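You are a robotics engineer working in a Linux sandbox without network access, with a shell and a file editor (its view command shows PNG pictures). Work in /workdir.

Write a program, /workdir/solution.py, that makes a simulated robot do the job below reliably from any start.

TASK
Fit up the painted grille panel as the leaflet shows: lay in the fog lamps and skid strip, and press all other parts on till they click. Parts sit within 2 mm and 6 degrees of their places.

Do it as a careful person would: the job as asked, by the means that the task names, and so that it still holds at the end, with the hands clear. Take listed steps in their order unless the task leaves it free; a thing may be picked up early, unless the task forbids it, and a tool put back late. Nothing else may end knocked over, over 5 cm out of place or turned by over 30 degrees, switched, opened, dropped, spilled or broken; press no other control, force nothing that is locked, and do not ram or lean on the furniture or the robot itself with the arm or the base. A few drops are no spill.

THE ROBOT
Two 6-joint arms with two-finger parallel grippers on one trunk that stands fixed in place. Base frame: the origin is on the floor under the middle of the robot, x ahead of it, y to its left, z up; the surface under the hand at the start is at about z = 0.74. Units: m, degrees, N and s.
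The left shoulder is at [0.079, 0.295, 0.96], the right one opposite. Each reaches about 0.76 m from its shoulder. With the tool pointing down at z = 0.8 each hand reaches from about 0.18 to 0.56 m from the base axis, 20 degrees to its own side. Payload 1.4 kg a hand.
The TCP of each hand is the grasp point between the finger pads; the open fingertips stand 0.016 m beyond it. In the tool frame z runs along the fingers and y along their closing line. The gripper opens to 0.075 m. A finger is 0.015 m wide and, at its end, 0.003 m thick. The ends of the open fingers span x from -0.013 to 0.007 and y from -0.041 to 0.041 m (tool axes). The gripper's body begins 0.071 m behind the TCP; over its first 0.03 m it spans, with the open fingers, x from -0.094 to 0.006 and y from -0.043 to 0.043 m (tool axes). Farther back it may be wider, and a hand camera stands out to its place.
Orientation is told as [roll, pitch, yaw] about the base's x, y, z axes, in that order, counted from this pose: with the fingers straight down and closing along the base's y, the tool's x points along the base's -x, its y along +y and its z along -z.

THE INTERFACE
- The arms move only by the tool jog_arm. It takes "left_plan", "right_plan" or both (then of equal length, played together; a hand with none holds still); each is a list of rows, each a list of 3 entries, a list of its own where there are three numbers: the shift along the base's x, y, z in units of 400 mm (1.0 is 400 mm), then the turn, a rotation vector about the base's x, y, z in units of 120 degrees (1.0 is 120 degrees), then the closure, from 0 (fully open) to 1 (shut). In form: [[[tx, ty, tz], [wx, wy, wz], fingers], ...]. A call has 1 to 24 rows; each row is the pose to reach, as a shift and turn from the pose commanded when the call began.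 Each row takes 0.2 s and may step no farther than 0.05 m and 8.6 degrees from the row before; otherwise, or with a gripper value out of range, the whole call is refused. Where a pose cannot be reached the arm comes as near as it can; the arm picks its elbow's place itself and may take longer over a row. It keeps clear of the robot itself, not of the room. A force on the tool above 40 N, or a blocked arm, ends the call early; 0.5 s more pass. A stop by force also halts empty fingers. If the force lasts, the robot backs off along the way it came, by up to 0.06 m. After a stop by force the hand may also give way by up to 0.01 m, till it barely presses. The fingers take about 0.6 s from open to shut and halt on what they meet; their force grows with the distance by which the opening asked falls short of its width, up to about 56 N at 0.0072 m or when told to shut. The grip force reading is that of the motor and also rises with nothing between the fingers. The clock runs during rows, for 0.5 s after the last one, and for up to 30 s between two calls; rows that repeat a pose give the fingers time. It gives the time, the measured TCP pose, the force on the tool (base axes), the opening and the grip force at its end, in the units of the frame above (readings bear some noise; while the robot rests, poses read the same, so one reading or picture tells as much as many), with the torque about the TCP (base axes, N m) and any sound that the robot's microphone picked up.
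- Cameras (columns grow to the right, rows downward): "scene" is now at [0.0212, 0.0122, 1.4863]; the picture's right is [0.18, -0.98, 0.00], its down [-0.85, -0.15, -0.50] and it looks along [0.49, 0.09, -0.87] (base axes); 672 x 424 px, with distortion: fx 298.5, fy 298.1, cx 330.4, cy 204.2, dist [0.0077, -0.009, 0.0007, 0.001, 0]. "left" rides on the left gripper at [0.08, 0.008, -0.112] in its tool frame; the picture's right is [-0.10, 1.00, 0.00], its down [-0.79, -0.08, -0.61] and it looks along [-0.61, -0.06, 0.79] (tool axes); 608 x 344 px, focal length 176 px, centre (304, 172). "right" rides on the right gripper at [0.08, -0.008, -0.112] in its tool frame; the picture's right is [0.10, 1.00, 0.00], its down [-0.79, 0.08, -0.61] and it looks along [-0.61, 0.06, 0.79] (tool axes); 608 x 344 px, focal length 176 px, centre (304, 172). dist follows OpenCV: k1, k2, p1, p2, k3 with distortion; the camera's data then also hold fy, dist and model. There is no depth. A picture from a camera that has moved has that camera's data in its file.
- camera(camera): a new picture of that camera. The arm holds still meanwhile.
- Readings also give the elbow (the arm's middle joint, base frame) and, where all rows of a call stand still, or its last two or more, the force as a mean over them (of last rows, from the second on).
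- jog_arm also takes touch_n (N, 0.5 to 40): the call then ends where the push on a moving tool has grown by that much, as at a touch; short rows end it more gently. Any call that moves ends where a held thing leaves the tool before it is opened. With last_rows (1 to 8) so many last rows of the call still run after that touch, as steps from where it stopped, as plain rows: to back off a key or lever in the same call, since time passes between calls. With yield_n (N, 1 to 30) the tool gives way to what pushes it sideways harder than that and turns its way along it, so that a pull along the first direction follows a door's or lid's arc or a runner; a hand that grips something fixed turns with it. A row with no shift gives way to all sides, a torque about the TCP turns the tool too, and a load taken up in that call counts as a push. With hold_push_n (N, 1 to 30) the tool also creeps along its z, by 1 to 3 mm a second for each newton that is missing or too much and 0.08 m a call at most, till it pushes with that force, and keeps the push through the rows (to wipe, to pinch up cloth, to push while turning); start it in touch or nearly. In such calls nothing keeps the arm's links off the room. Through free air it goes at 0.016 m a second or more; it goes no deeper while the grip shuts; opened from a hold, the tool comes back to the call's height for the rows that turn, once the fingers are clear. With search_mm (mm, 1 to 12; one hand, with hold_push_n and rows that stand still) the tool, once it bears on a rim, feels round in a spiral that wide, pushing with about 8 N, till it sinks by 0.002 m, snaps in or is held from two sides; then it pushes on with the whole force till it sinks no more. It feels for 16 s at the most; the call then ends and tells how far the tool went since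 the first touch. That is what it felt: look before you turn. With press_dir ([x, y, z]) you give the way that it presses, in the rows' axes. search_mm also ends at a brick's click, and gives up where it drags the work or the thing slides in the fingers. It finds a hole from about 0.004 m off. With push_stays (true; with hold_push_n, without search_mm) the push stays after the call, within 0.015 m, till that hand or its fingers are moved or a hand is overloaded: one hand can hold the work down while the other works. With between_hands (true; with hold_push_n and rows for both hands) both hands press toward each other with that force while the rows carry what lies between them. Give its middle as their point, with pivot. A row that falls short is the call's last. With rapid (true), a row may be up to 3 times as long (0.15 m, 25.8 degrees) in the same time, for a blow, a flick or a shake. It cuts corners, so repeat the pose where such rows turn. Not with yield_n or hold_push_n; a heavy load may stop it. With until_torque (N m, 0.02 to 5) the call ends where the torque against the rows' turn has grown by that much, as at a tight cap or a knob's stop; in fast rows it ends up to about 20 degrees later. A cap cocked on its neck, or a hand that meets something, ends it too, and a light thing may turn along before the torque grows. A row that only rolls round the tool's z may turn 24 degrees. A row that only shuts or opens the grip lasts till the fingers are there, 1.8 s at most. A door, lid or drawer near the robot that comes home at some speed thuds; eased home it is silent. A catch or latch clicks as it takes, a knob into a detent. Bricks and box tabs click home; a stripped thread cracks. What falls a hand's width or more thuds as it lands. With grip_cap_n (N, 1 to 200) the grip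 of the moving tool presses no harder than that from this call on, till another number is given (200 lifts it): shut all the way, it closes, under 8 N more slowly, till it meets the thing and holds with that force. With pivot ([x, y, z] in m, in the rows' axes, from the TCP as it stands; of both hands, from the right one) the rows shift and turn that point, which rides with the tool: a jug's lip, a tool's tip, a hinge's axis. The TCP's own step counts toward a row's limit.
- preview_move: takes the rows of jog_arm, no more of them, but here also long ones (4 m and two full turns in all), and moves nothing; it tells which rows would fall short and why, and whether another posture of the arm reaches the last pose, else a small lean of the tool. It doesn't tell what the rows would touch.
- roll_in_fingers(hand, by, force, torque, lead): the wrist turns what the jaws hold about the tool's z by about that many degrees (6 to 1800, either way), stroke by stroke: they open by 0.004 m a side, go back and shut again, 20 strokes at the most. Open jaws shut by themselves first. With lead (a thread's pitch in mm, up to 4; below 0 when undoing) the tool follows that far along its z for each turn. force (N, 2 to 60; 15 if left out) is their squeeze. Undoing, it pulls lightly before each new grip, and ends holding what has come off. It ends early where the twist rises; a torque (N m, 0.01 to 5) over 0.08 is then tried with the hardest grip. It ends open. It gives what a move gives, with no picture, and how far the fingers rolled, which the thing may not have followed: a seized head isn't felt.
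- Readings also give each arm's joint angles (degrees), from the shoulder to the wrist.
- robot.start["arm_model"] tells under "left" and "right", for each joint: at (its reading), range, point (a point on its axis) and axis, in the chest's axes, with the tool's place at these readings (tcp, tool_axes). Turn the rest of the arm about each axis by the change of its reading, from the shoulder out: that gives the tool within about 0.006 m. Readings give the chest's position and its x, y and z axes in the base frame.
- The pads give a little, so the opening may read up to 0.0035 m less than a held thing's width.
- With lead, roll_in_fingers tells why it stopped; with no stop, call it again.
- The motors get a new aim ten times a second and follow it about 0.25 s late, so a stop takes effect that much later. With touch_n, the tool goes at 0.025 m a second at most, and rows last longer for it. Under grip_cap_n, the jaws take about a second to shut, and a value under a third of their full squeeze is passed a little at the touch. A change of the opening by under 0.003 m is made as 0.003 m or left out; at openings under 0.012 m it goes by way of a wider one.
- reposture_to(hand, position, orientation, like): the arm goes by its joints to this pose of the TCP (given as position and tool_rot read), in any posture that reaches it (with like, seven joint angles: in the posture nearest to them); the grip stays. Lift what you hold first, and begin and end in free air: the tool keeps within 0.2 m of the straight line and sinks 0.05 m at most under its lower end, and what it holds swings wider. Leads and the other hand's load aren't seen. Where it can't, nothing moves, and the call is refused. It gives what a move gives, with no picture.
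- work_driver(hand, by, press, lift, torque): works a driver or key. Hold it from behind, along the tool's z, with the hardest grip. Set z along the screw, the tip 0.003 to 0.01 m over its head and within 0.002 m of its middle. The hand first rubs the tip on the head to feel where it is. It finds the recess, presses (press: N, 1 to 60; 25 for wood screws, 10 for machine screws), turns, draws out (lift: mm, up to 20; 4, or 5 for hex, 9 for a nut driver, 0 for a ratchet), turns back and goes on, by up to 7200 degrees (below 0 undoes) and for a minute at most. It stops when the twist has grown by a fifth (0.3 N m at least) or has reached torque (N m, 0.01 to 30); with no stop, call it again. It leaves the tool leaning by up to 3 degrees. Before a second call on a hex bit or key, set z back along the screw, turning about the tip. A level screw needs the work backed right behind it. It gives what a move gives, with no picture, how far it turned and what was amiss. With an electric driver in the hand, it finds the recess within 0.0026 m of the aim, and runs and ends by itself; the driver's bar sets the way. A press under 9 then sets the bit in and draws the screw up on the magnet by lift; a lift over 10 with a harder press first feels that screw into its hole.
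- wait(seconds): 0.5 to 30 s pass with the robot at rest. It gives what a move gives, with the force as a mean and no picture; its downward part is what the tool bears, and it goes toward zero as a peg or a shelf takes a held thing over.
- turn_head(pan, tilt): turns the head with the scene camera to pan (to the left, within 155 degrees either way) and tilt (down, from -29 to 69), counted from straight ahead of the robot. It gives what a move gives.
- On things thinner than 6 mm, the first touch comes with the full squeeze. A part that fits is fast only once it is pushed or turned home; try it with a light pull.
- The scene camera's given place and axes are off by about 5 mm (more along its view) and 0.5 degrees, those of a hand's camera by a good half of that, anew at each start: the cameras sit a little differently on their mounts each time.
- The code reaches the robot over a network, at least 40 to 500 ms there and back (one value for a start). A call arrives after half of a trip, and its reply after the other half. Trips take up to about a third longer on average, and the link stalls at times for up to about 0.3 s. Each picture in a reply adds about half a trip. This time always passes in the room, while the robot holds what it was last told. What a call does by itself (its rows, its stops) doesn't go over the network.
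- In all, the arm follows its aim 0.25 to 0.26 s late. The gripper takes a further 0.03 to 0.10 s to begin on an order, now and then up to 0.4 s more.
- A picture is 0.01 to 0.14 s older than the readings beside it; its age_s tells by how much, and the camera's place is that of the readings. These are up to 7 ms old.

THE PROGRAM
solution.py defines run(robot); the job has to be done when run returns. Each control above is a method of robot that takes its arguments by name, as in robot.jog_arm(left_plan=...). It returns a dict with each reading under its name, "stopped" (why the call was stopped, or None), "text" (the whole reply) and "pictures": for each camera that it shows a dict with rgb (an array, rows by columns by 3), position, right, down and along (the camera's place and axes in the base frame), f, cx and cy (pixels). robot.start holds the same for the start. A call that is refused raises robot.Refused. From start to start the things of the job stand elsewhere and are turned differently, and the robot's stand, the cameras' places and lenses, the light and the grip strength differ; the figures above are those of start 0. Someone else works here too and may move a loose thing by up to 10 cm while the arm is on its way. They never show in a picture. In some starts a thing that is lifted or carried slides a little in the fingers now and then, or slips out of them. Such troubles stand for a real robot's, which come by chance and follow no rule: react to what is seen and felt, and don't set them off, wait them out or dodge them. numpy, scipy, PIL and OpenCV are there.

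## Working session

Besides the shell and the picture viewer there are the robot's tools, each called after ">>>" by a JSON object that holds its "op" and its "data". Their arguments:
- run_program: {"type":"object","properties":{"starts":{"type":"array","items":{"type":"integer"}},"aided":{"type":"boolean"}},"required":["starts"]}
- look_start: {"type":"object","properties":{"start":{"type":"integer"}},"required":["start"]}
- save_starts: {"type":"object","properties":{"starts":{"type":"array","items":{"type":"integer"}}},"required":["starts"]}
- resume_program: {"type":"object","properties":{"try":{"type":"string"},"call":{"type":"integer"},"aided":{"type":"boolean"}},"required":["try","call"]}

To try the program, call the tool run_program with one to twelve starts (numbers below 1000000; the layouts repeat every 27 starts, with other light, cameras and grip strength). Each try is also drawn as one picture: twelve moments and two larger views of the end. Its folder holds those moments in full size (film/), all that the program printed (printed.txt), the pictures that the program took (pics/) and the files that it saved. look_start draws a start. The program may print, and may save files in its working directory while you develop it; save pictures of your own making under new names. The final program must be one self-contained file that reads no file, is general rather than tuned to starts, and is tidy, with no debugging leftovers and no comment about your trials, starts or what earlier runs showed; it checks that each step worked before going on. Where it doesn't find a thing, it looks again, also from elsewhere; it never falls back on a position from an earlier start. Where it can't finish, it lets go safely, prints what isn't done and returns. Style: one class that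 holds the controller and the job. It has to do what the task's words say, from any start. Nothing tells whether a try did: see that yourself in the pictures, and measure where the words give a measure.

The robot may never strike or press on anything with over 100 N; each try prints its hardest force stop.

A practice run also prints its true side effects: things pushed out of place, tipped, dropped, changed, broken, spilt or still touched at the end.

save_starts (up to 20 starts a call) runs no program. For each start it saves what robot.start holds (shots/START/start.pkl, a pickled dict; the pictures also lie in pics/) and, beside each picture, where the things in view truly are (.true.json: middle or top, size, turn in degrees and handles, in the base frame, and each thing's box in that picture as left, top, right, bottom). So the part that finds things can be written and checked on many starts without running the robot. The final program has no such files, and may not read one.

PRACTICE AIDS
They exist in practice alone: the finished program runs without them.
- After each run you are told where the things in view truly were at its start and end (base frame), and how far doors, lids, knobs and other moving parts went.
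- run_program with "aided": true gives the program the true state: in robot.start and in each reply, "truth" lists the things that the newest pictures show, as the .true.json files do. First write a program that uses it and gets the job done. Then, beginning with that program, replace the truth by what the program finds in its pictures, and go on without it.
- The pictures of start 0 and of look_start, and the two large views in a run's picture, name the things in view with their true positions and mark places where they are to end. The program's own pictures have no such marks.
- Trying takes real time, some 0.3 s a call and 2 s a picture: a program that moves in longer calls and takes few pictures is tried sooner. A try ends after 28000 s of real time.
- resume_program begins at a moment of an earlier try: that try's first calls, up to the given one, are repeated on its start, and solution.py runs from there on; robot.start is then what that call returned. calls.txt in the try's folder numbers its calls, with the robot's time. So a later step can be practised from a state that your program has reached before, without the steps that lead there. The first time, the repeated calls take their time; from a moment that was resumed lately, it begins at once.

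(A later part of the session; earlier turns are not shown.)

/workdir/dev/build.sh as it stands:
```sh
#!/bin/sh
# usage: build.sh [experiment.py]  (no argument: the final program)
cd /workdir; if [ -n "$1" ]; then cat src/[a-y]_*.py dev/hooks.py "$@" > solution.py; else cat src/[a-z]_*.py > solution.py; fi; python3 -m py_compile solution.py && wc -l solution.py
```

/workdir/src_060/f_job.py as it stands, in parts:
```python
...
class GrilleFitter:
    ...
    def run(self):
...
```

>>> {"op": "run_program", "data": {"starts": [3024,3025,3026,3027,3028,3029,3030,3031,3032,3033,3034,3035]}}

```text
start 3024: the program ran to its end; ended at 1770 s after 862 calls; force stops 0; side effects: none; picture: runs/060_start3024/film.png
truly, at the start (base frame, m): fog lamp middle [0.41, 0.502, 0.758], turned -97.0 degrees; fog lamp middle [0.271, 0.518, 0.758], turned 159.0 degrees; skid strip middle [0.457, -0.327, 0.746], turned 3.0 degrees; longest chrome slat middle [0.283, 0.222, 0.747], turned 88.0 degrees; long chrome slat middle [0.324, -0.047, 0.747], turned -82.0 degrees; short chrome slat middle [0.401, -0.177, 0.747], turned 7.0 degrees; shortest chrome slat middle [0.367, 0.075, 0.747], turned 96.0 degrees; lamp ring middle [0.545, 0.39, 0.749], turned 129.0 degrees; lamp ring middle [0.384, 0.355, 0.749], turned 76.0 degrees; running lamp middle [0.443, 0.574, 0.749], turned -1.0 degrees; running lamp middle [0.235, 0.173, 0.749], turned 96.0 degrees; parking sensor middle [0.621, 0.161, 0.75], turned -51.0 degrees; parking sensor middle [0.464, -0.256, 0.75], turned -4.0 degrees; radar cover middle [0.616, 0.063, 0.748], turned -98.0 degrees; front camera middle [0.582, -0.163, 0.751], turned -16.0 degrees; towing eye cover middle [0.271, -0.242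, 0.748], turned 130.0 degrees
truly, at the end (base frame, m): fog lamp middle [0.465, 0.287, 0.776], turned 147.0 degrees; fog lamp middle [0.503, -0.083, 0.776], turned -13.0 degrees; skid strip middle [0.397, 0.093, 0.777], turned 96.0 degrees; longest chrome slat middle [0.556, 0.11, 0.779], turned 96.0 degrees; long chrome slat middle [0.528, 0.107, 0.779], turned -84.0 degrees; short chrome slat middle [0.5, 0.104, 0.779], turned 96.0 degrees; shortest chrome slat middle [0.472, 0.101, 0.779], turned 96.0 degrees; lamp ring middle [0.465, 0.287, 0.783], turned 38.0 degrees; lamp ring middle [0.503, -0.083, 0.783], turned 161.0 degrees; running lamp middle [0.53, 0.296, 0.776], turned 97.0 degrees; running lamp middle [0.569, -0.078, 0.776], turned 96.0 degrees; parking sensor middle [0.435, 0.222, 0.772], turned -26.0 degrees; parking sensor middle [0.461, -0.025, 0.772], turned 105.0 degrees; radar cover middle [0.428, 0.157, 0.775], turned -84.0 degrees; front camera middle [0.434, 0.097, 0.775], turned 96.0 degrees; towing eye cover middle [0.441, 0.037, 0.775], turned -130.0 degrees

start 3025: the program ran to its end; ended at 1898 s after 893 calls; force stops 0; side effects: none; picture: runs/060_start3025/film.png
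truly, at the start (base frame, m): fog lamp middle [0.603, -0.047, 0.758], turned -17.0 degrees; fog lamp middle [0.43, 0.236, 0.758], turned -159.0 degrees; skid strip middle [0.385, -0.563, 0.746], turned -16.0 degrees; longest chrome slat middle [0.27, 0.026, 0.747], turned -101.0 degrees; long chrome slat middle [0.212, -0.122, 0.747], turned -94.0 degrees; short chrome slat middle [0.232, -0.239, 0.747], turned -95.0 degrees; shortest chrome slat middle [0.328, -0.047, 0.747], turned -103.0 degrees; lamp ring middle [0.375, 0.147, 0.749], turned -97.0 degrees; lamp ring middle [0.289, 0.302, 0.749], turned -13.0 degrees; running lamp middle [0.512, 0.328, 0.749], turned -168.0 degrees; running lamp middle [0.271, 0.228, 0.749], turned -35.0 degrees; parking sensor middle [0.368, -0.372, 0.75], turned 28.0 degrees; parking sensor middle [0.281, -0.292, 0.75], turned 147.0 degrees; radar cover middle [0.281, -0.359, 0.748], turned 117.0 degrees; front camera middle [0.52, -0.425, 0.751], turned -29.0 degrees; towing eye cover middle [0.428, -0.422, 0.748], turned -61.0 degrees
truly, at the end (base frame, m): fog lamp middle [0.438, -0.314, 0.776], turned -55.0 degrees; fog lamp middle [0.473, 0.056, 0.776], turned 15.0 degrees; skid strip middle [0.368, -0.12, 0.777], turned 84.0 degrees; longest chrome slat middle [0.528, -0.136, 0.779], turned -95.0 degrees; long chrome slat middle [0.5, -0.133, 0.779], turned 84.0 degrees; short chrome slat middle [0.472, -0.13, 0.779], turned -96.0 degrees; shortest chrome slat middle [0.444, -0.128, 0.779], turned -96.0 degrees; lamp ring middle [0.438, -0.314, 0.783], turned 46.0 degrees; lamp ring middle [0.474, 0.056, 0.783], turned 157.0 degrees; running lamp middle [0.503, -0.322, 0.776], turned -96.0 degrees; running lamp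 middle [0.54, 0.052, 0.776], turned 84.0 degrees; parking sensor middle [0.408, -0.249, 0.772], turned 144.0 degrees; parking sensor middle [0.432, -0.002, 0.772], turned -116.0 degrees; radar cover middle [0.412, -0.064, 0.775], turned -95.0 degrees; front camera middle [0.406, -0.124, 0.775], turned 85.0 degrees; towing eye cover middle [0.4, -0.184, 0.775], turned 57.0 degrees

start 3026: the program ran to its end; ended at 2170 s after 943 calls; force stops 0; side effects: none; picture: runs/060_start3026/film.png
truly, at the start (base frame, m): fog lamp middle [0.622, 0.053, 0.758], turned 76.0 degrees; fog lamp middle [0.505, 0.275, 0.758], turned 63.0 degrees; skid strip middle [0.567, -0.399, 0.746], turned -12.0 degrees; longest chrome slat middle [0.292, 0.1, 0.747], turned -75.0 degrees; long chrome slat middle [0.333, -0.155, 0.747], turned -85.0 degrees; short chrome slat middle [0.281, -0.146, 0.747], turned -94.0 degrees; shortest chrome slat middle [0.239, 0.069, 0.747], turned -90.0 degrees; lamp ring middle [0.429, 0.486, 0.749], turned -76.0 degrees; lamp ring middle [0.424, 0.357, 0.749], turned -1.0 degrees; running lamp middle [0.638, 0.343, 0.749], turned 78.0 degrees; running lamp middle [0.317, 0.309, 0.749], turned -162.0 degrees; parking sensor middle [0.463, -0.266, 0.75], turned -155.0 degrees; parking sensor middle [0.535, -0.561, 0.75], turned -81.0 degrees; radar cover middle [0.355, -0.531, 0.748], turned -90.0 degrees; front camera middle [0.381, -0.246, 0.751], turned 37.0 degrees; towing eye cover middle [0.534, -0.256, 0.748], turned 147.0 degrees
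truly, at the end (base frame, m): fog lamp middle [0.495, -0.186, 0.776], turned -24.0 degrees; fog lamp middle [0.462, 0.185, 0.776], turned -10.0 degrees; skid strip middle [0.392, -0.009, 0.777], turned 95.0 degrees; longest chrome slat middle [0.551, 0.005, 0.779], turned -85.0 degrees; long chrome slat middle [0.523, 0.003, 0.779], turned -85.0 degrees; short chrome slat middle [0.495, 0.0, 0.779], turned 95.0 degrees; shortest chrome slat middle [0.467, -0.002, 0.779], turned -85.0 degrees; lamp ring middle [0.496, -0.186, 0.783], turned 63.0 degrees; lamp ring middle [0.462, 0.184, 0.783], turned -32.0 degrees; running lamp middle [0.562, -0.182, 0.776], turned -85.0 degrees; running lamp middle [0.528, 0.192, 0.776], turned -85.0 degrees; parking sensor middle [0.454, -0.128, 0.772], turned -66.0 degrees; parking sensor middle [0.432, 0.119, 0.772], turned 25.0 degrees; radar cover middle [0.424, 0.054, 0.775], turned -85.0 degrees; front camera middle [0.429, -0.006, 0.775], turned 95.0 degrees; towing eye cover middle [0.434, -0.065, 0.775], turned -126.0 degrees

start 3027: the program ran to its end; ended at 2201 s after 1058 calls; force stops 1, the hardest at 40 N; side effects: none; picture: runs/060_start3027/film.png
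truly, at the start (base frame, m): fog lamp middle [0.713, 0.08, 0.758], turned 59.0 degrees; fog lamp middle [0.733, 0.304, 0.758], turned -52.0 degrees; skid strip middle [0.567, -0.449, 0.746], turned -3.0 degrees; longest chrome slat middle [0.342, 0.219, 0.747], turned -92.0 degrees; long chrome slat middle [0.379, -0.045, 0.747], turned -85.0 degrees; short chrome slat middle [0.35, -0.065, 0.747], turned 95.0 degrees; shortest chrome slat middle [0.403, 0.069, 0.747], turned -82.0 degrees; lamp ring middle [0.425, 0.304, 0.749], turned -135.0 degrees; lamp ring middle [0.523, 0.406, 0.749], turned -151.0 degrees; running lamp middle [0.654, 0.291, 0.749], turned 88.0 degrees; running lamp middle [0.314, 0.426, 0.749], turned 15.0 degrees; parking sensor middle [0.697, 0.001, 0.75], turned -162.0 degrees; parking sensor middle [0.687, -0.207, 0.75], turned -154.0 degrees; radar cover middle [0.478, -0.246, 0.748], turned 174.0 degrees; front camera middle [0.329, -0.393, 0.751], turned -53.0 degrees; towing eye cover middle [0.358, -0.465, 0.748], turned 3.0 degrees
truly, at the end (base frame, m): fog lamp middle [0.524, 0.2, 0.776], turned -1.0 degrees; fog lamp middle [0.559, -0.17, 0.776], turned -5.0 degrees; skid strip middle [0.454, 0.006, 0.777], turned 95.0 degrees; longest chrome slat middle [0.613, 0.022, 0.779], turned -85.0 degrees; long chrome slat middle [0.586, 0.019, 0.779], turned -85.0 degrees; short chrome slat middle [0.558, 0.016, 0.779], turned 95.0 degrees; shortest chrome slat middle [0.53, 0.014, 0.779], turned -85.0 degrees; lamp ring middle [0.524, 0.2, 0.783], turned 64.0 degrees; lamp ring middle [0.559, -0.17, 0.783], turned -179.0 degrees; running lamp middle [0.625, -0.166, 0.776], turned 95.0 degrees; running lamp middle [0.59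, 0.208, 0.776], turned 95.0 degrees; parking sensor middle [0.494, 0.135, 0.772], turned 95.0 degrees; parking sensor middle [0.518, -0.112, 0.772], turned 177.0 degrees; radar cover middle [0.486, 0.07, 0.775], turned 96.0 degrees; front camera middle [0.492, 0.01, 0.775], turned 95.0 degrees; towing eye cover middle [0.498, -0.049, 0.775], turned 61.0 degrees
Trouble: the right arm was held up (stopped in row 8 (right hand): the force on the tool passed its limit at 40 N (the readings are from after the stop); the commanded pose is now the measured one).

start 3028: the program ran to its end; ended at 2274 s after 1039 calls; force stops 0; side effects: none; picture: runs/060_start3028/film.png
truly, at the start (base frame, m): fog lamp middle [0.375, 0.346, 0.758], turned 104.0 degrees; fog lamp middle [0.435, 0.473, 0.758], turned 109.0 degrees; skid strip middle [0.429, -0.492, 0.746], turned -102.0 degrees; longest chrome slat middle [0.282, 0.115, 0.747], turned 85.0 degrees; long chrome slat middle [0.292, -0.155, 0.747], turned -97.0 degrees; short chrome slat middle [0.34, -0.094, 0.747], turned 90.0 degrees; shortest chrome slat middle [0.361, 0.267, 0.747], turned -4.0 degrees; lamp ring middle [0.511, 0.296, 0.749], turned -24.0 degrees; lamp ring middle [0.693, 0.375, 0.749], turned -39.0 degrees; running lamp middle [0.659, 0.238, 0.749], turned -63.0 degrees; running lamp middle [0.337, 0.458, 0.749], turned -136.0 degrees; parking sensor middle [0.611, -0.261, 0.75], turned 107.0 degrees; parking sensor middle [0.555, -0.467, 0.75], turned 83.0 degrees; radar cover middle [0.459, -0.295, 0.748], turned 48.0 degrees; front camera middle [0.596, -0.146, 0.751], turned -178.0 degrees; towing eye cover middle [0.575, -0.31, 0.748], turned -157.0 degrees
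truly, at the end (base frame, m): fog lamp middle [0.508, 0.176, 0.776], turned 108.0 degrees; fog lamp middle [0.473, -0.194, 0.776], turned -46.0 degrees; skid strip middle [0.403, -0.001, 0.777], turned -95.0 degrees; longest chrome slat middle [0.562, -0.016, 0.779], turned 85.0 degrees; long chrome slat middle [0.534, -0.013, 0.779], turned -95.0 degrees; short chrome slat middle [0.507, -0.01, 0.779], turned 85.0 degrees; shortest chrome slat middle [0.479, -0.008, 0.779], turned -95.0 degrees; lamp ring middle [0.508, 0.176, 0.783], turned -25.0 degrees; lamp ring middle [0.473, -0.194, 0.783], turned -103.0 degrees; running lamp middle [0.539, -0.202, 0.776], turned 85.0 degrees; running lamp middle [0.574, 0.172, 0.776], turned -95.0 degrees; parking sensor middle [0.466, 0.118, 0.772], turned 49.0 degrees; parking sensor middle [0.443, -0.129, 0.772], turned -74.0 degrees; radar cover middle [0.446, 0.055, 0.775], turned 85.0 degrees; front camera middle [0.441, -0.004, 0.775], turned 84.0 degrees; towing eye cover middle [0.435, -0.064, 0.775], turned 21.0 degrees
Trouble: the longest chrome slat isn't home.
Trouble: the longest chrome slat isn't home.

start 3029: the program ran to its end; ended at 2924 s after 975 calls; force stops 0; side effects: none; picture: runs/060_start3029/film.png
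truly, at the start (base frame, m): fog lamp middle [0.457, 0.374, 0.758], turned -24.0 degrees; fog lamp middle [0.695, 0.438, 0.758], turned -128.0 degrees; skid strip middle [0.492, -0.457, 0.746], turned 1.0 degrees; longest chrome slat middle [0.344, 0.116, 0.747], turned -84.0 degrees; long chrome slat middle [0.301, -0.002, 0.747], turned -88.0 degrees; short chrome slat middle [0.414, -0.089, 0.747], turned 79.0 degrees; shortest chrome slat middle [0.411, 0.121, 0.747], turned -79.0 degrees; lamp ring middle [0.443, 0.259, 0.749], turned 27.0 degrees; lamp ring middle [0.631, 0.249, 0.749], turned -113.0 degrees; running lamp middle [0.382, 0.435, 0.749], turned 115.0 degrees; running lamp middle [0.364, 0.322, 0.749], turned -80.0 degrees; parking sensor middle [0.334, -0.22, 0.75], turned 55.0 degrees; parking sensor middle [0.605, -0.407, 0.75], turned 126.0 degrees; radar cover middle [0.398, -0.255, 0.748], turned 125.0 degrees; front camera middle [0.531, -0.276, 0.751], turned -59.0 degrees; towing eye cover middle [0.737, -0.281, 0.748], turned 17.0 degrees
truly, at the end (base frame, m): fog lamp middle [0.457, 0.374, 0.758], turned -24.0 degrees; fog lamp middle [0.695, 0.438, 0.758], turned -128.0 degrees; skid strip middle [0.492, -0.457, 0.746], turned 1.0 degrees; longest chrome slat middle [0.617, -0.02, 0.779], turned -89.0 degrees; long chrome slat middle [0.589, -0.02, 0.779], turned -89.0 degrees; short chrome slat middle [0.561, -0.021, 0.779], turned -89.0 degrees; shortest chrome slat middle [0.533, -0.021, 0.779], turned -89.0 degrees; lamp ring middle [0.443, 0.259, 0.749], turned 27.0 degrees; lamp ring middle [0.631, 0.249, 0.749], turned -113.0 degrees; running lamp middle [0.382, 0.435, 0.749], turned 115.0 degrees; running lamp middle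 [0.364, 0.322, 0.749], turned -80.0 degrees; parking sensor middle [0.334, -0.22, 0.75], turned 55.0 degrees; parking sensor middle [0.605, -0.407, 0.75], turned 126.0 degrees; radar cover middle [0.398, -0.255, 0.748], turned 125.0 degrees; front camera middle [0.313, -0.277, 0.751], turned -19.0 degrees; towing eye cover middle [0.737, -0.281, 0.748], turned 17.0 degrees
Trouble: the longest chrome slat isn't where it was seen.
Trouble: the long chrome slat isn't home.
Trouble: the long chrome slat isn't home.
Trouble: no shortest chrome slat is in sight.
Trouble: no shortest chrome slat is in sight.
Trouble: the shortest chrome slat isn't home.
Trouble: no shortest chrome slat is in sight.
Trouble: no fog lamp is in sight.
Trouble: no fog lamp is in sight.
Trouble: no fog lamp is in sight.
Trouble: no fog lamp is in sight.
Trouble: no fog lamp is in sight.
Trouble: no fog lamp is in sight.
Trouble: no fog lamp is in sight.
Trouble: no fog lamp is in sight.
Not done: fog lamp, fog lamp, lamp ring, lamp ring, running lamp, running lamp, parking sensor, parking sensor, towing eye cover, front camera, radar cover, skid strip, push rivet, push rivet, push rivet, push rivet

start 3030: the program ran to its end; ended at 1803 s after 915 calls; force stops 0; side effects: none; picture: runs/060_start3030/film.png
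truly, at the start (base frame, m): fog lamp middle [0.381, 0.221, 0.758], turned -4.0 degrees; fog lamp middle [0.618, 0.233, 0.758], turned 109.0 degrees; skid strip middle [0.512, -0.475, 0.746], turned -6.0 degrees; longest chrome slat middle [0.316, 0.128, 0.747], turned -89.0 degrees; long chrome slat middle [0.331, -0.161, 0.747], turned -103.0 degrees; short chrome slat middle [0.266, -0.173, 0.747], turned 83.0 degrees; shortest chrome slat middle [0.366, 0.08, 0.747], turned -100.0 degrees; lamp ring middle [0.443, 0.301, 0.749], turned -146.0 degrees; lamp ring middle [0.641, 0.34, 0.749], turned -129.0 degrees; running lamp middle [0.548, 0.375, 0.749], turned 132.0 degrees; running lamp middle [0.375, 0.417, 0.749], turned 123.0 degrees; parking sensor middle [0.321, -0.475, 0.75], turned -125.0 degrees; parking sensor middle [0.73, -0.283, 0.75], turned 139.0 degrees; radar cover middle [0.66, -0.201, 0.748], turned 95.0 degrees; front camera middle [0.609, -0.193, 0.751], turned -77.0 degrees; towing eye cover middle [0.565, -0.388, 0.748], turned 172.0 degrees
truly, at the end (base frame, m): fog lamp middle [0.517, 0.13, 0.776], turned -170.0 degrees; fog lamp middle [0.491, -0.241, 0.776], turned -81.0 degrees; skid strip middle [0.417, -0.05, 0.777], turned 86.0 degrees; longest chrome slat middle [0.576, -0.061, 0.779], turned -94.0 degrees; long chrome slat middle [0.548, -0.059, 0.779], turned -94.0 degrees; short chrome slat middle [0.52, -0.057, 0.779], turned 86.0 degrees; shortest chrome slat middle [0.492, -0.055, 0.779], turned -94.0 degrees; lamp ring middle [0.517, 0.13, 0.783], turned -8.0 degrees; lamp ring middle [0.491, -0.241, 0.783], turned -19.0 degrees; running lamp middle [0.557, -0.248, 0.776], turned -94.0 degrees; running lamp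 middle [0.583, 0.127, 0.776], turned 86.0 degrees; parking sensor middle [0.46, -0.177, 0.772], turned 180.0 degrees; parking sensor middle [0.477, 0.07, 0.772], turned -79.0 degrees; radar cover middle [0.459, 0.008, 0.775], turned 86.0 degrees; front camera middle [0.455, -0.052, 0.775], turned 86.0 degrees; towing eye cover middle [0.45, -0.112, 0.775], turned -87.0 degrees

start 3031: the program ran to its end; ended at 1793 s after 849 calls; force stops 0; side effects: none; picture: runs/060_start3031/film.png
truly, at the start (base frame, m): fog lamp middle [0.343, 0.456, 0.758], turned 154.0 degrees; fog lamp middle [0.443, 0.267, 0.758], turned 149.0 degrees; skid strip middle [0.462, -0.455, 0.746], turned 2.0 degrees; longest chrome slat middle [0.248, 0.104, 0.747], turned -78.0 degrees; long chrome slat middle [0.47, -0.252, 0.747], turned 179.0 degrees; short chrome slat middle [0.33, -0.093, 0.747], turned -94.0 degrees; shortest chrome slat middle [0.332, 0.103, 0.747], turned -88.0 degrees; lamp ring middle [0.643, 0.251, 0.749], turned 165.0 degrees; lamp ring middle [0.504, 0.454, 0.749], turned -157.0 degrees; running lamp middle [0.337, 0.236, 0.749], turned -9.0 degrees; running lamp middle [0.359, 0.367, 0.749], turned -58.0 degrees; parking sensor middle [0.242, -0.101, 0.75], turned -69.0 degrees; parking sensor middle [0.679, -0.275, 0.75], turned -143.0 degrees; radar cover middle [0.264, -0.243, 0.748], turned 6.0 degrees; front camera middle [0.625, -0.077, 0.751], turned 13.0 degrees; towing eye cover middle [0.257, -0.176, 0.748], turned -154.0 degrees
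truly, at the end (base frame, m): fog lamp middle [0.46, -0.186, 0.776], turned 64.0 degrees; fog lamp middle [0.462, 0.186, 0.776], turned -47.0 degrees; skid strip middle [0.373, 0.001, 0.777], turned 90.0 degrees; longest chrome slat middle [0.533, 0.0, 0.779], turned -90.0 degrees; long chrome slat middle [0.505, 0.0, 0.779], turned -90.0 degrees; short chrome slat middle [0.477, 0.0, 0.779], turned -90.0 degrees; shortest chrome slat middle [0.449, 0.0, 0.779], turned -90.0 degrees; lamp ring middle [0.46, -0.186, 0.783], turned 133.0 degrees; lamp ring middle [0.463, 0.186, 0.783], turned -39.0 degrees; running lamp middle [0.526, -0.188, 0.776], turned 90.0 degrees; running lamp middle [0.529, 0.188, 0.776], turned -90.0 degrees; parking sensor middle [0.424, -0.124, 0.772], turned -87.0 degrees; parking sensor middle [0.426, 0.124, 0.772], turned -82.0 degrees; radar cover middle [0.412, 0.06, 0.775], turned -90.0 degrees; front camera middle [0.411, 0.0, 0.775], turned 89.0 degrees; towing eye cover middle [0.411, -0.06, 0.775], turned -172.0 degrees

start 3032: the program ran to its end; ended at 1941 s after 958 calls; force stops 0; side effects: none; picture: runs/060_start3032/film.png
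truly, at the start (base frame, m): fog lamp middle [0.621, 0.369, 0.758], turned -78.0 degrees; fog lamp middle [0.254, 0.357, 0.758], turned -122.0 degrees; skid strip middle [0.457, -0.487, 0.746], turned 7.0 degrees; longest chrome slat middle [0.229, 0.141, 0.747], turned -91.0 degrees; long chrome slat middle [0.332, -0.073, 0.747], turned 95.0 degrees; short chrome slat middle [0.23, -0.089, 0.747], turned -89.0 degrees; shortest chrome slat middle [0.42, 0.351, 0.747], turned 32.0 degrees; lamp ring middle [0.542, 0.554, 0.749], turned 129.0 degrees; lamp ring middle [0.432, 0.492, 0.749], turned -26.0 degrees; running lamp middle [0.548, 0.348, 0.749], turned 85.0 degrees; running lamp middle [0.326, 0.141, 0.749], turned -67.0 degrees; parking sensor middle [0.592, -0.201, 0.75], turned 95.0 degrees; parking sensor middle [0.675, -0.314, 0.75], turned -44.0 degrees; radar cover middle [0.448, -0.41, 0.748], turned -106.0 degrees; front camera middle [0.274, -0.101, 0.751], turned 131.0 degrees; towing eye cover middle [0.249, -0.379, 0.748], turned -111.0 degrees
truly, at the end (base frame, m): fog lamp middle [0.475, -0.135, 0.776], turned -95.0 degrees; fog lamp middle [0.461, 0.237, 0.776], turned -50.0 degrees; skid strip middle [0.381, 0.047, 0.777], turned 92.0 degrees; longest chrome slat middle [0.54, 0.053, 0.779], turned -88.0 degrees; long chrome slat middle [0.512, 0.052, 0.779], turned 92.0 degrees; short chrome slat middle [0.484, 0.051, 0.779], turned -88.0 degrees; shortest chrome slat middle [0.456, 0.05, 0.779], turned -88.0 degrees; lamp ring middle [0.475, -0.135, 0.783], turned 37.0 degrees; lamp ring middle [0.462, 0.237, 0.783], turned -138.0 degrees; running lamp middle [0.528, 0.241, 0.776], turned 92.0 degrees; running lamp middle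 [0.541, -0.135, 0.776], turned -88.0 degrees; parking sensor middle [0.437, -0.074, 0.772], turned -172.0 degrees; parking sensor middle [0.428, 0.173, 0.772], turned 5.0 degrees; radar cover middle [0.416, 0.109, 0.775], turned -88.0 degrees; front camera middle [0.418, 0.049, 0.775], turned 92.0 degrees; towing eye cover middle [0.421, -0.011, 0.775], turned -28.0 degrees
Trouble: the push rivet doesn't go in.

start 3033: the program ran to its end; ended at 1820 s after 593 calls; force stops 0; side effects: none; picture: runs/060_start3033/film.png
truly, at the start (base frame, m): fog lamp middle [0.473, 0.398, 0.758], turned -162.0 degrees; fog lamp middle [0.603, 0.408, 0.758], turned 7.0 degrees; skid strip middle [0.57, -0.414, 0.746], turned 0.0 degrees; longest chrome slat middle [0.385, 0.139, 0.747], turned 87.0 degrees; long chrome slat middle [0.416, -0.122, 0.747], turned -88.0 degrees; short chrome slat middle [0.371, -0.123, 0.747], turned -91.0 degrees; shortest chrome slat middle [0.444, 0.102, 0.747], turned -92.0 degrees; lamp ring middle [0.525, 0.317, 0.749], turned 167.0 degrees; lamp ring middle [0.766, 0.366, 0.749], turned 173.0 degrees; running lamp middle [0.617, 0.317, 0.749], turned 0.0 degrees; running lamp middle [0.424, 0.486, 0.749], turned -37.0 degrees; parking sensor middle [0.562, -0.308, 0.75], turned 131.0 degrees; parking sensor middle [0.511, -0.273, 0.75], turned -95.0 degrees; radar cover middle [0.76, -0.224, 0.748], turned -7.0 degrees; front camera middle [0.502, -0.511, 0.751], turned -147.0 degrees; towing eye cover middle [0.685, -0.337, 0.748], turned -173.0 degrees
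truly, at the end (base frame, m): fog lamp middle [0.473, 0.398, 0.758], turned -162.0 degrees; fog lamp middle [0.603, 0.408, 0.758], turned 7.0 degrees; skid strip middle [0.57, -0.414, 0.746], turned 0.0 degrees; longest chrome slat middle [0.654, 0.014, 0.779], turned 89.0 degrees; long chrome slat middle [0.611, 0.014, 0.771], turned -91.0 degrees; short chrome slat middle [0.371, -0.123, 0.747], turned -91.0 degrees; shortest chrome slat middle [0.444, 0.102, 0.747], turned -92.0 degrees; lamp ring middle [0.525, 0.317, 0.749], turned 167.0 degrees; lamp ring middle [0.438, 0.295, 0.749], turned 173.0 degrees; running lamp middle [0.617, 0.317, 0.749], turned 0.0 degrees; running lamp middle [0.424, 0.486, 0.749], turned -37.0 degrees; parking sensor middle [0.562, -0.308, 0.75], turned 131.0 degrees; parking sensor middle [0.511, -0.273, 0.75], turned -95.0 degrees; radar cover middle [0.58, -0.349, 0.749], turned 39.0 degrees; front camera middle [0.502, -0.511, 0.751], turned -147.0 degrees; towing eye cover middle [0.685, -0.337, 0.748], turned -173.0 degrees
Trouble: the fingers don't get round the push rivet.
Trouble: the long chrome slat isn't where it was seen.
Trouble: the long chrome slat isn't home.
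Trouble: no long chrome slat is in sight.
Trouble: no long chrome slat is in sight.
Trouble: no long chrome slat is in sight.
Trouble: no long chrome slat is in sight.
Trouble: no long chrome slat is in sight.
Trouble: no long chrome slat is in sight.
Trouble: no long chrome slat is in sight.
Trouble: no long chrome slat is in sight.
Not done: long chrome slat, short chrome slat, shortest chrome slat, fog lamp, fog lamp, lamp ring, lamp ring, running lamp, running lamp, parking sensor, parking sensor, towing eye cover, front camera, radar cover, skid strip, push rivet, push rivet, push rivet, push rivet

start 3034: the program ran to its end; ended at 1972 s after 972 calls; force stops 0; side effects: none; picture: runs/060_start3034/film.png
truly, at the start (base frame, m): fog lamp middle [0.4, 0.4, 0.758], turned -20.0 degrees; fog lamp middle [0.478, 0.257, 0.758], turned -146.0 degrees; skid strip middle [0.494, -0.474, 0.746], turned -5.0 degrees; longest chrome slat middle [0.266, 0.169, 0.747], turned 70.0 degrees; long chrome slat middle [0.209, -0.386, 0.747], turned -98.0 degrees; short chrome slat middle [0.261, -0.162, 0.747], turned -94.0 degrees; shortest chrome slat middle [0.361, 0.209, 0.747], turned -84.0 degrees; lamp ring middle [0.645, 0.156, 0.749], turned 6.0 degrees; running lamp middle [0.565, 0.447, 0.749], turned -94.0 degrees; parking sensor middle [0.648, -0.18, 0.75], turned 37.0 degrees; parking sensor middle [0.313, -0.206, 0.75], turned -94.0 degrees; radar cover middle [0.33, -0.061, 0.748], turned 124.0 degrees; front camera middle [0.457, -0.355, 0.751], turned -113.0 degrees; towing eye cover middle [0.243, 0.0, 0.748], turned 137.0 degrees; push rivet middle [0.632, -0.289, 0.746], turned -4.0 degrees; push rivet middle [0.209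, -0.166, 0.746], turned 86.0 degrees
truly, at the end (base frame, m): fog lamp middle [0.466, -0.224, 0.776], turned -55.0 degrees; fog lamp middle [0.494, 0.147, 0.776], turned 39.0 degrees; skid strip middle [0.392, -0.032, 0.777], turned 86.0 degrees; longest chrome slat middle [0.552, -0.044, 0.779], turned -94.0 degrees; long chrome slat middle [0.524, -0.041, 0.779], turned -94.0 degrees; short chrome slat middle [0.496, -0.039, 0.779], turned -94.0 degrees; shortest chrome slat middle [0.468, -0.037, 0.779], turned -94.0 degrees; lamp ring middle [0.466, -0.224, 0.783], turned -60.0 degrees; lamp ring middle [0.494, 0.147, 0.783], turned 40.0 degrees; running lamp middle [0.56, 0.144, 0.776], turned 86.0 degrees; running lamp middle [0.532, -0.231, 0.776], turned 86.0 degrees; parking sensor middle [0.453, 0.088, 0.772], turned 67.0 degrees; parking sensor middle [0.435, -0.159, 0.772], turned -104.0 degrees; radar cover middle [0.435, 0.025, 0.775], turned 86.0 degrees; front camera middle [0.43, -0.034, 0.775], turned 86.0 degrees; towing eye cover middle [0.426, -0.094, 0.775], turned 94.0 degrees

start 3035: the program ran to its end; ended at 1969 s after 977 calls; force stops 0; side effects: none; picture: runs/060_start3035/film.png
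truly, at the start (base frame, m): fog lamp middle [0.676, 0.255, 0.758], turned -93.0 degrees; fog lamp middle [0.596, 0.466, 0.758], turned -154.0 degrees; skid strip middle [0.53, -0.316, 0.746], turned 2.0 degrees; longest chrome slat middle [0.37, 0.331, 0.747], turned -93.0 degrees; long chrome slat middle [0.353, 0.079, 0.747], turned -87.0 degrees; short chrome slat middle [0.297, 0.039, 0.747], turned -95.0 degrees; shortest chrome slat middle [0.306, 0.3, 0.747], turned -112.0 degrees; lamp ring middle [0.571, 0.599, 0.749], turned 104.0 degrees; lamp ring middle [0.359, 0.639, 0.749], turned -117.0 degrees; running lamp middle [0.474, 0.593, 0.749], turned -19.0 degrees; running lamp middle [0.525, 0.488, 0.749], turned -70.0 degrees; parking sensor middle [0.656, 0.13, 0.75], turned -70.0 degrees; parking sensor middle [0.545, -0.07, 0.75], turned -49.0 degrees; radar cover middle [0.276, -0.278, 0.748], turned -170.0 degrees; front camera middle [0.695, 0.001, 0.751], turned 133.0 degrees; towing eye cover middle [0.439, -0.094, 0.748], turned -144.0 degrees
truly, at the end (base frame, m): fog lamp middle [0.52, -0.005, 0.776], turned -160.0 degrees; fog lamp middle [0.524, 0.367, 0.776], turned -99.0 degrees; skid strip middle [0.434, 0.182, 0.777], turned 89.0 degrees; longest chrome slat middle [0.594, 0.18, 0.779], turned -91.0 degrees; long chrome slat middle [0.566, 0.181, 0.779], turned -91.0 degrees; short chrome slat middle [0.538, 0.181, 0.779], turned 89.0 degrees; shortest chrome slat middle [0.51, 0.181, 0.779], turned -91.0 degrees; lamp ring middle [0.52, -0.005, 0.783], turned 4.0 degrees; lamp ring middle [0.525, 0.367, 0.783], turned 22.0 degrees; running lamp middle [0.586, -0.008, 0.776], turned -91.0 degrees; running lamp middle [0.591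, 0.368, 0.776], turned -91.0 degrees; parking sensor middle [0.488, 0.306, 0.772], turned 18.0 degrees; parking sensor middle [0.484, 0.058, 0.772], turned -41.0 degrees; radar cover middle [0.473, 0.242, 0.775], turned -91.0 degrees; front camera middle [0.472, 0.182, 0.775], turned 89.0 degrees; towing eye cover middle [0.471, 0.122, 0.775], turned -23.0 degrees
Trouble: the left arm was held up (stopped in row 5 (left hand): the held thing left the tool; the commanded pose is now the measured one).
```

```bash
cd /workdir; ls runs/060_start3029 | head; ls runs/060_start3029/pics | wc -l; ls runs/060_start3029/pics | head -8; head -c 1500 runs/060_start3029/calls.txt; cat dev/fp.py
```

```text
calls.txt
film
film.png
pics
printed.txt
solution.py
548
000_left.json
000_left.png
000_right.json
000_right.png
000_scene.json
000_scene.png
007_scene.json
007_scene.png
1 5.5 s jog_arm
2 8.8 s jog_arm
3 13.6 s jog_arm
4 14.8 s turn_head
5 15.1 s camera
6 31.8 s jog_arm
7 33.6 s jog_arm
8 33.8 s camera
9 36.1 s jog_arm
10 36.3 s camera
11 41.4 s jog_arm
12 41.6 s camera
13 46.9 s jog_arm
14 47.1 s camera
15 51.3 s jog_arm
16 51.5 s camera
17 56.7 s jog_arm
18 57.0 s camera
19 62.8 s jog_arm
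20 66.0 s jog_arm
21 71.5 s jog_arm
22 73.2 s jog_arm
23 73.5 s camera
24 75.8 s jog_arm
25 76.0 s camera
26 80.9 s jog_arm
27 81.1 s camera
28 86.4 s jog_arm
29 86.7 s camera
30 90.9 s jog_arm
31 91.1 s camera
32 96.3 s jog_arm
33 96.5 s camera
34 102.5 s jog_arm
35 105.4 s jog_arm
36 110.9 s jog_arm
37 114.0 s jog_arm
38 114.3 s camera
39 124.4 s jog_arm
40 127.5 s jog_arm
41 133.1 s jog_arm
42 138.6 s jog_arm
43 139.9 s jog_arm
44 140.1 s camera
45 149.7 s jog_arm
46 149.9 s camera
47 158.1 s jog_arm
48 163.7 s jog_arm
49 166.2 s jog_arm
50 166.4 s camera
51 168.0 s jog_arm
52 171.3 s jog_arm
53 171.5 s camera
54 173.1 s jog_arm
55 175.0 s jog_arm
56 176.6 s jog_arm
57 181.7 s jog_arm
58 181.9 s camera
59 184.7 s jog_arm
60 186.1 s jog_arm
61 188.0 s jog_arm
62 190.0 s jog_arm
63 195.9 s jog_arm
64 201.4 s jog_arm
65 202.4 s jog_arm
66 202.6 s camera
67 208.3 s jog_arm
68 213.5 s jog_arm
69 213.7 s camera
70 215.9 s jog_arm
71 217.8 s jog_arm
72 223.7 s jog_arm
73 224.6 s jog_arm
74 224.8 s camera
75 231.7 s jog_arm
76 237.2 s jog_arm
77 238.6 s jog_arm
78 238.8 s camera
79 240.4 s jog_arm
80 242.8 s jog_arm
81 243.1 s camera
82 244.7 s jog_arm
83 246.6import sys,cv2,numpy as np,os,glob
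# usage: fp.py run n,n,...   (pictures of a final build)
ims=[]; C=int(os.environ.get('C',2)); Z=float(os.environ.get('Z',1)); r=sys.argv[1]
for n in map(int,sys.argv[2].split(',')):
    f=glob.glob('/workdir/runs/%s/pics/%03d_*.png'%(r,n))[0]; im=cv2.imread(f)
    if os.environ.get('B'): x0,y0,x1,y1=map(int,os.environ['B'].split(',')); im=im[y0:y1,x0:x1]
    im=cv2.resize(im,None,fx=Z,fy=Z,interpolation=cv2.INTER_CUBIC if Z>1 else cv2.INTER_AREA); cv2.putText(im,os.path.basename(f),(3,14),0,.5,(0,255,255),1,cv2.LINE_AA); ims.append(im)
h,w=max(i.shape[0] for i in ims),max(i.shape[1] for i in ims)
ims=[cv2.copyMakeBorder(i,0,h-i.shape[0],0,w-i.shape[1],0) for i in ims]; ims+=[0*ims[0]]*(-len(ims)%C)
os.system('rm -f /workdir/v/a.png'); cv2.imwrite('/workdir/v/a.png',np.vstack([np.hstack(ims[i:i+C]) for i in range(0,len(ims),C)]))
```

```bash
cd /workdir && for s in 3029 3033 3028; do ls runs/060_start$s/pics/*.png | sed 's/.*\///; s/.png//; s/_left/L/; s/_right/R/; s/_scene/S/' | head -125 | tr '\n' ' '; echo; echo; done
```

```text
000L 000R 000S 007S 011L 013L 016L 019L 021L 024L 031R 033R 036R 039R 041R 044R 051L 059R 063R 068R 072R 078R 087R 091R 097R 1001L 1007S 1010R 1013R 1016R 1021L 1024L 1026L 1028L 102R 1030L 1033L 1035L 105R 108R 113R 115R 119R 122R 127R 136R 141R 144R 151R 155R 157R 162R 164R 169R 182R 189R 197R 202R 205R 209R 213R 215R 220R 222R 227R 239R 257R 265R 269R 272R 277R 282R 284R 288R 290R 297R 306R 310R 314R 323R 330R 334R 337R 340R 344R 346R 351R 353R 357R 359R 363R 365R 369R 372R 376R 378R 384R 396L 400S 403L 406L 408L 412L 414L 416L 423R 425R 428R 432R 435R 442L 444L 446L 453S 456L 459L 461L 463L 467L 470L 472L 478R 482R 485R 488R 

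000L 000R 000S 007S 011L 013L 016L 018L 021L 023L 031R 033R 036R 038R 041R 043R 051L 058R 061R 066R 079R 090L 095S 099L 103L 120L 125L 128L 135L 145S 149L 156R 160R 165R 176S 179L 183L 187L 197L 207R 211R 214R 219R 224R 226R 230R 232R 241L 253R 257R 263R 267R 270R 273R 277R 280R 284R 286R 290R 292R 301L 317R 325R 340S 342L 345L 347L 354R 357R 360R 363R 369L 371L 373L 380S 383R 387R 390R 393R 397L 400L 403L 407L 410L 412L 418S 421R 424R 427R 429R 433R 435R 441L 443L 446L 451L 457S 460L 463L 466L 468L 475R 478R 481R 483R 485R 488R 495S 498R 500R 503R 507R 513L 516L 519L 523L 529R 532R 537S 540R 543R 546R 550R 552R 555R 

000L 000R 000S 007S 011L 013L 016L 019L 021L 024L 031R 033R 036R 039R 041R 044R 051L 058R 061R 066R 069R 077R 085R 090R 093R 1004R 1009R 100R 1012R 1019R 1023R 1025R 1029R 1031R 1036R 1047R 104R 1050R 1053R 1062R 1069R 1072R 1075R 1078R 107R 1082R 1084R 1088R 1090R 1096R 111R 113R 119R 133R 143R 150R 153R 156R 162R 166R 168R 173R 175R 182R 197R 210R 218R 222R 225R 231R 235R 237R 241R 244R 249R 258R 262R 265R 269R 274R 276R 280R 282R 287R 296R 300R 303R 309R 312R 314R 318R 320R 326R 335L 340L 343L 348L 351L 353L 357L 359L 365L 374L 379L 382L 386L 389L 391L 395L 397L 402L 406L 409L 412L 416L 418L 423L 425L 429L 432L 436L 442L 445L 447L 452L 
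```

```bash
cd /workdir && cat > dev/t_slats.py <<'E'
CAP=1100
def body(j):
    f=j.fit
    def g(kind):
        if len(j.fitted)>=5: raise TimeoutError
        f(kind)
    j.fit=g
    j.run()
E
dev/build.sh dev/t_slats.py; C=3 Z=.75 python3 dev/fp.py 060_start3033 257,263,267,270,273,277,280,284,286,290,292,301,317,325,340
```

```text
1985 solution.py
```

View /workdir/v/a.png

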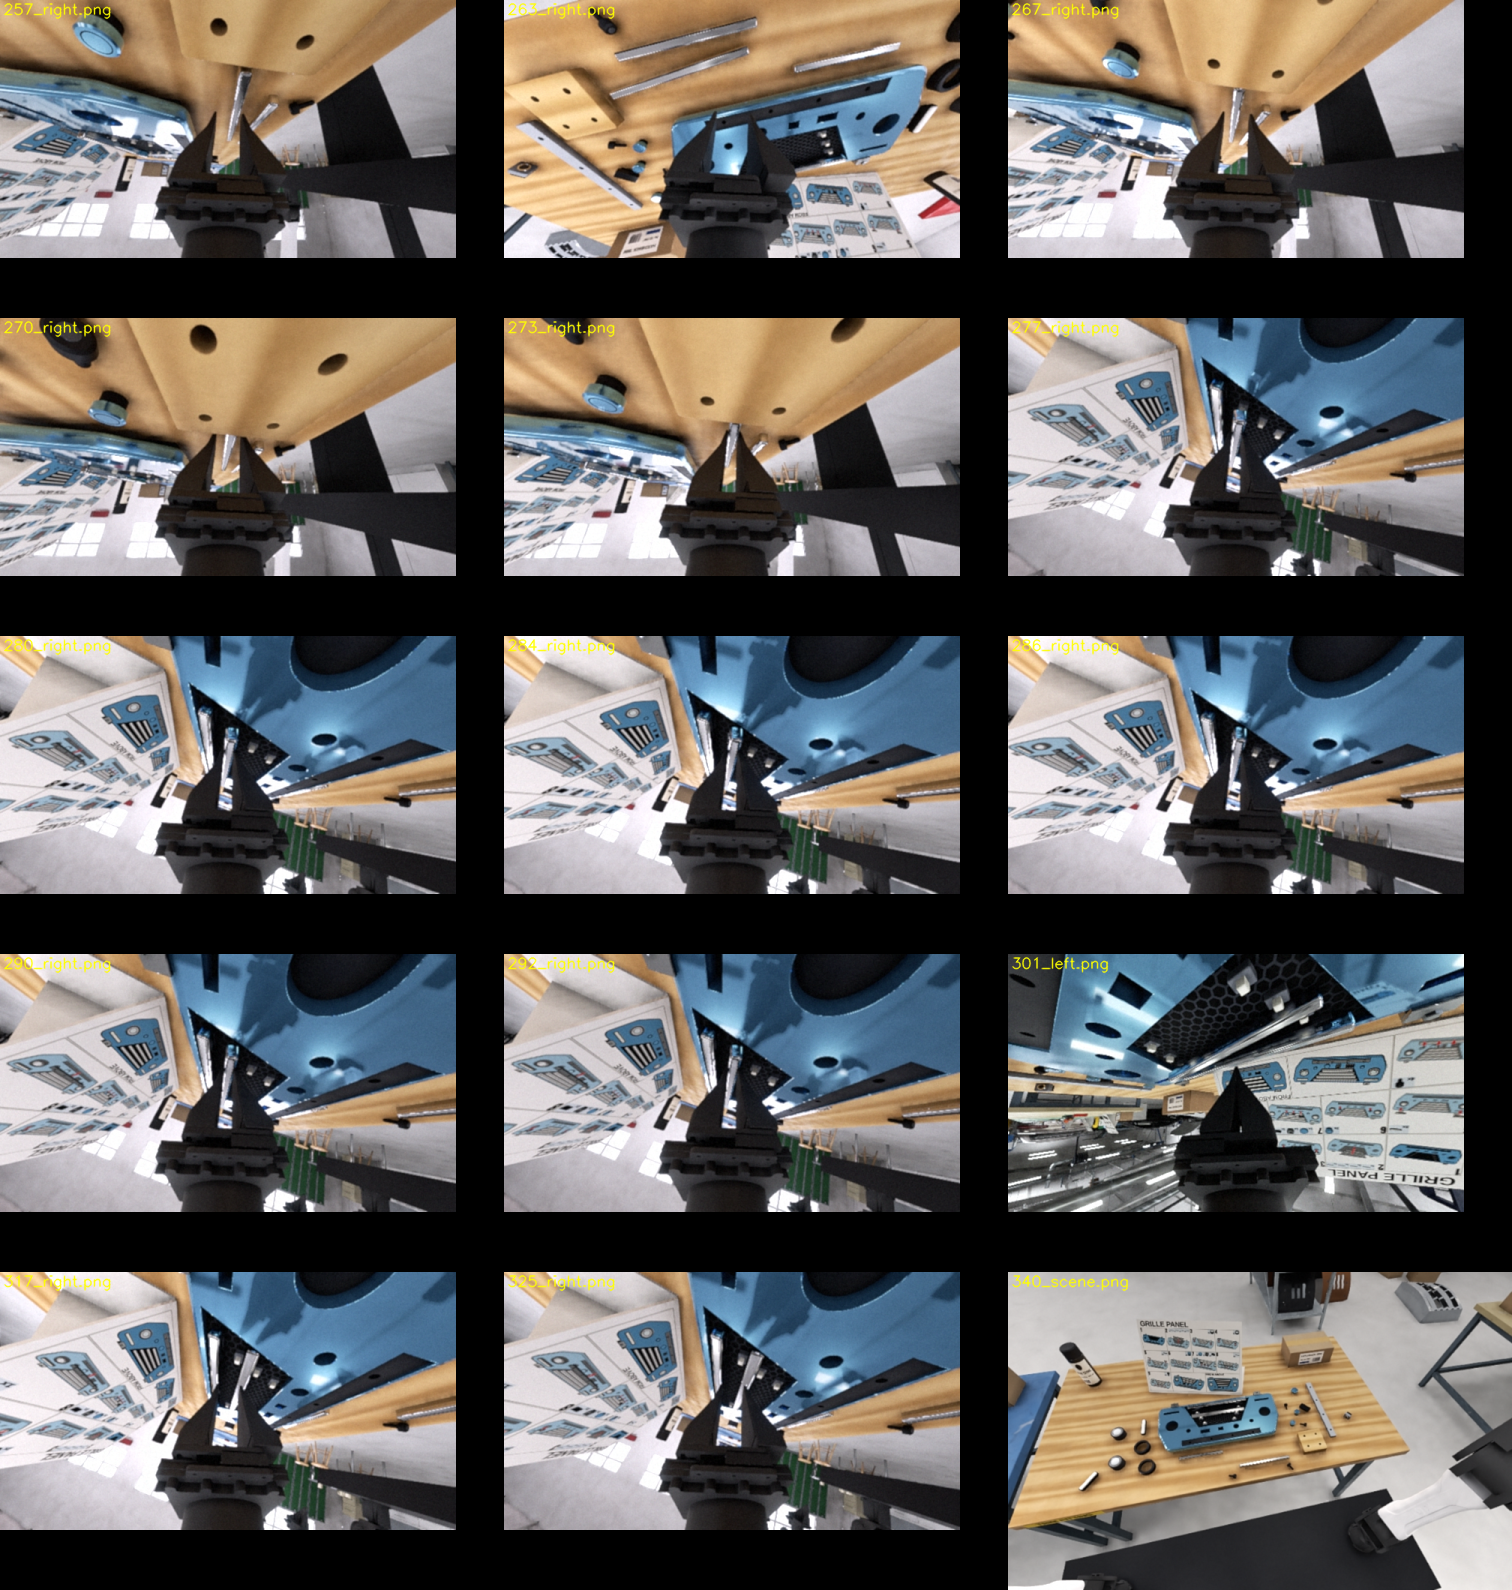

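```bash
cd /workdir && C=3 Z=2.4 B=210,60,420,260 python3 dev/fp.py 060_start3033 280,284,286,290,292,317 && cp v/a.png v/b.png && C=1 Z=2.4 B=100,0,608,200 python3 dev/fp.py 060_start3033 241,301
```

```text
(no output)
```

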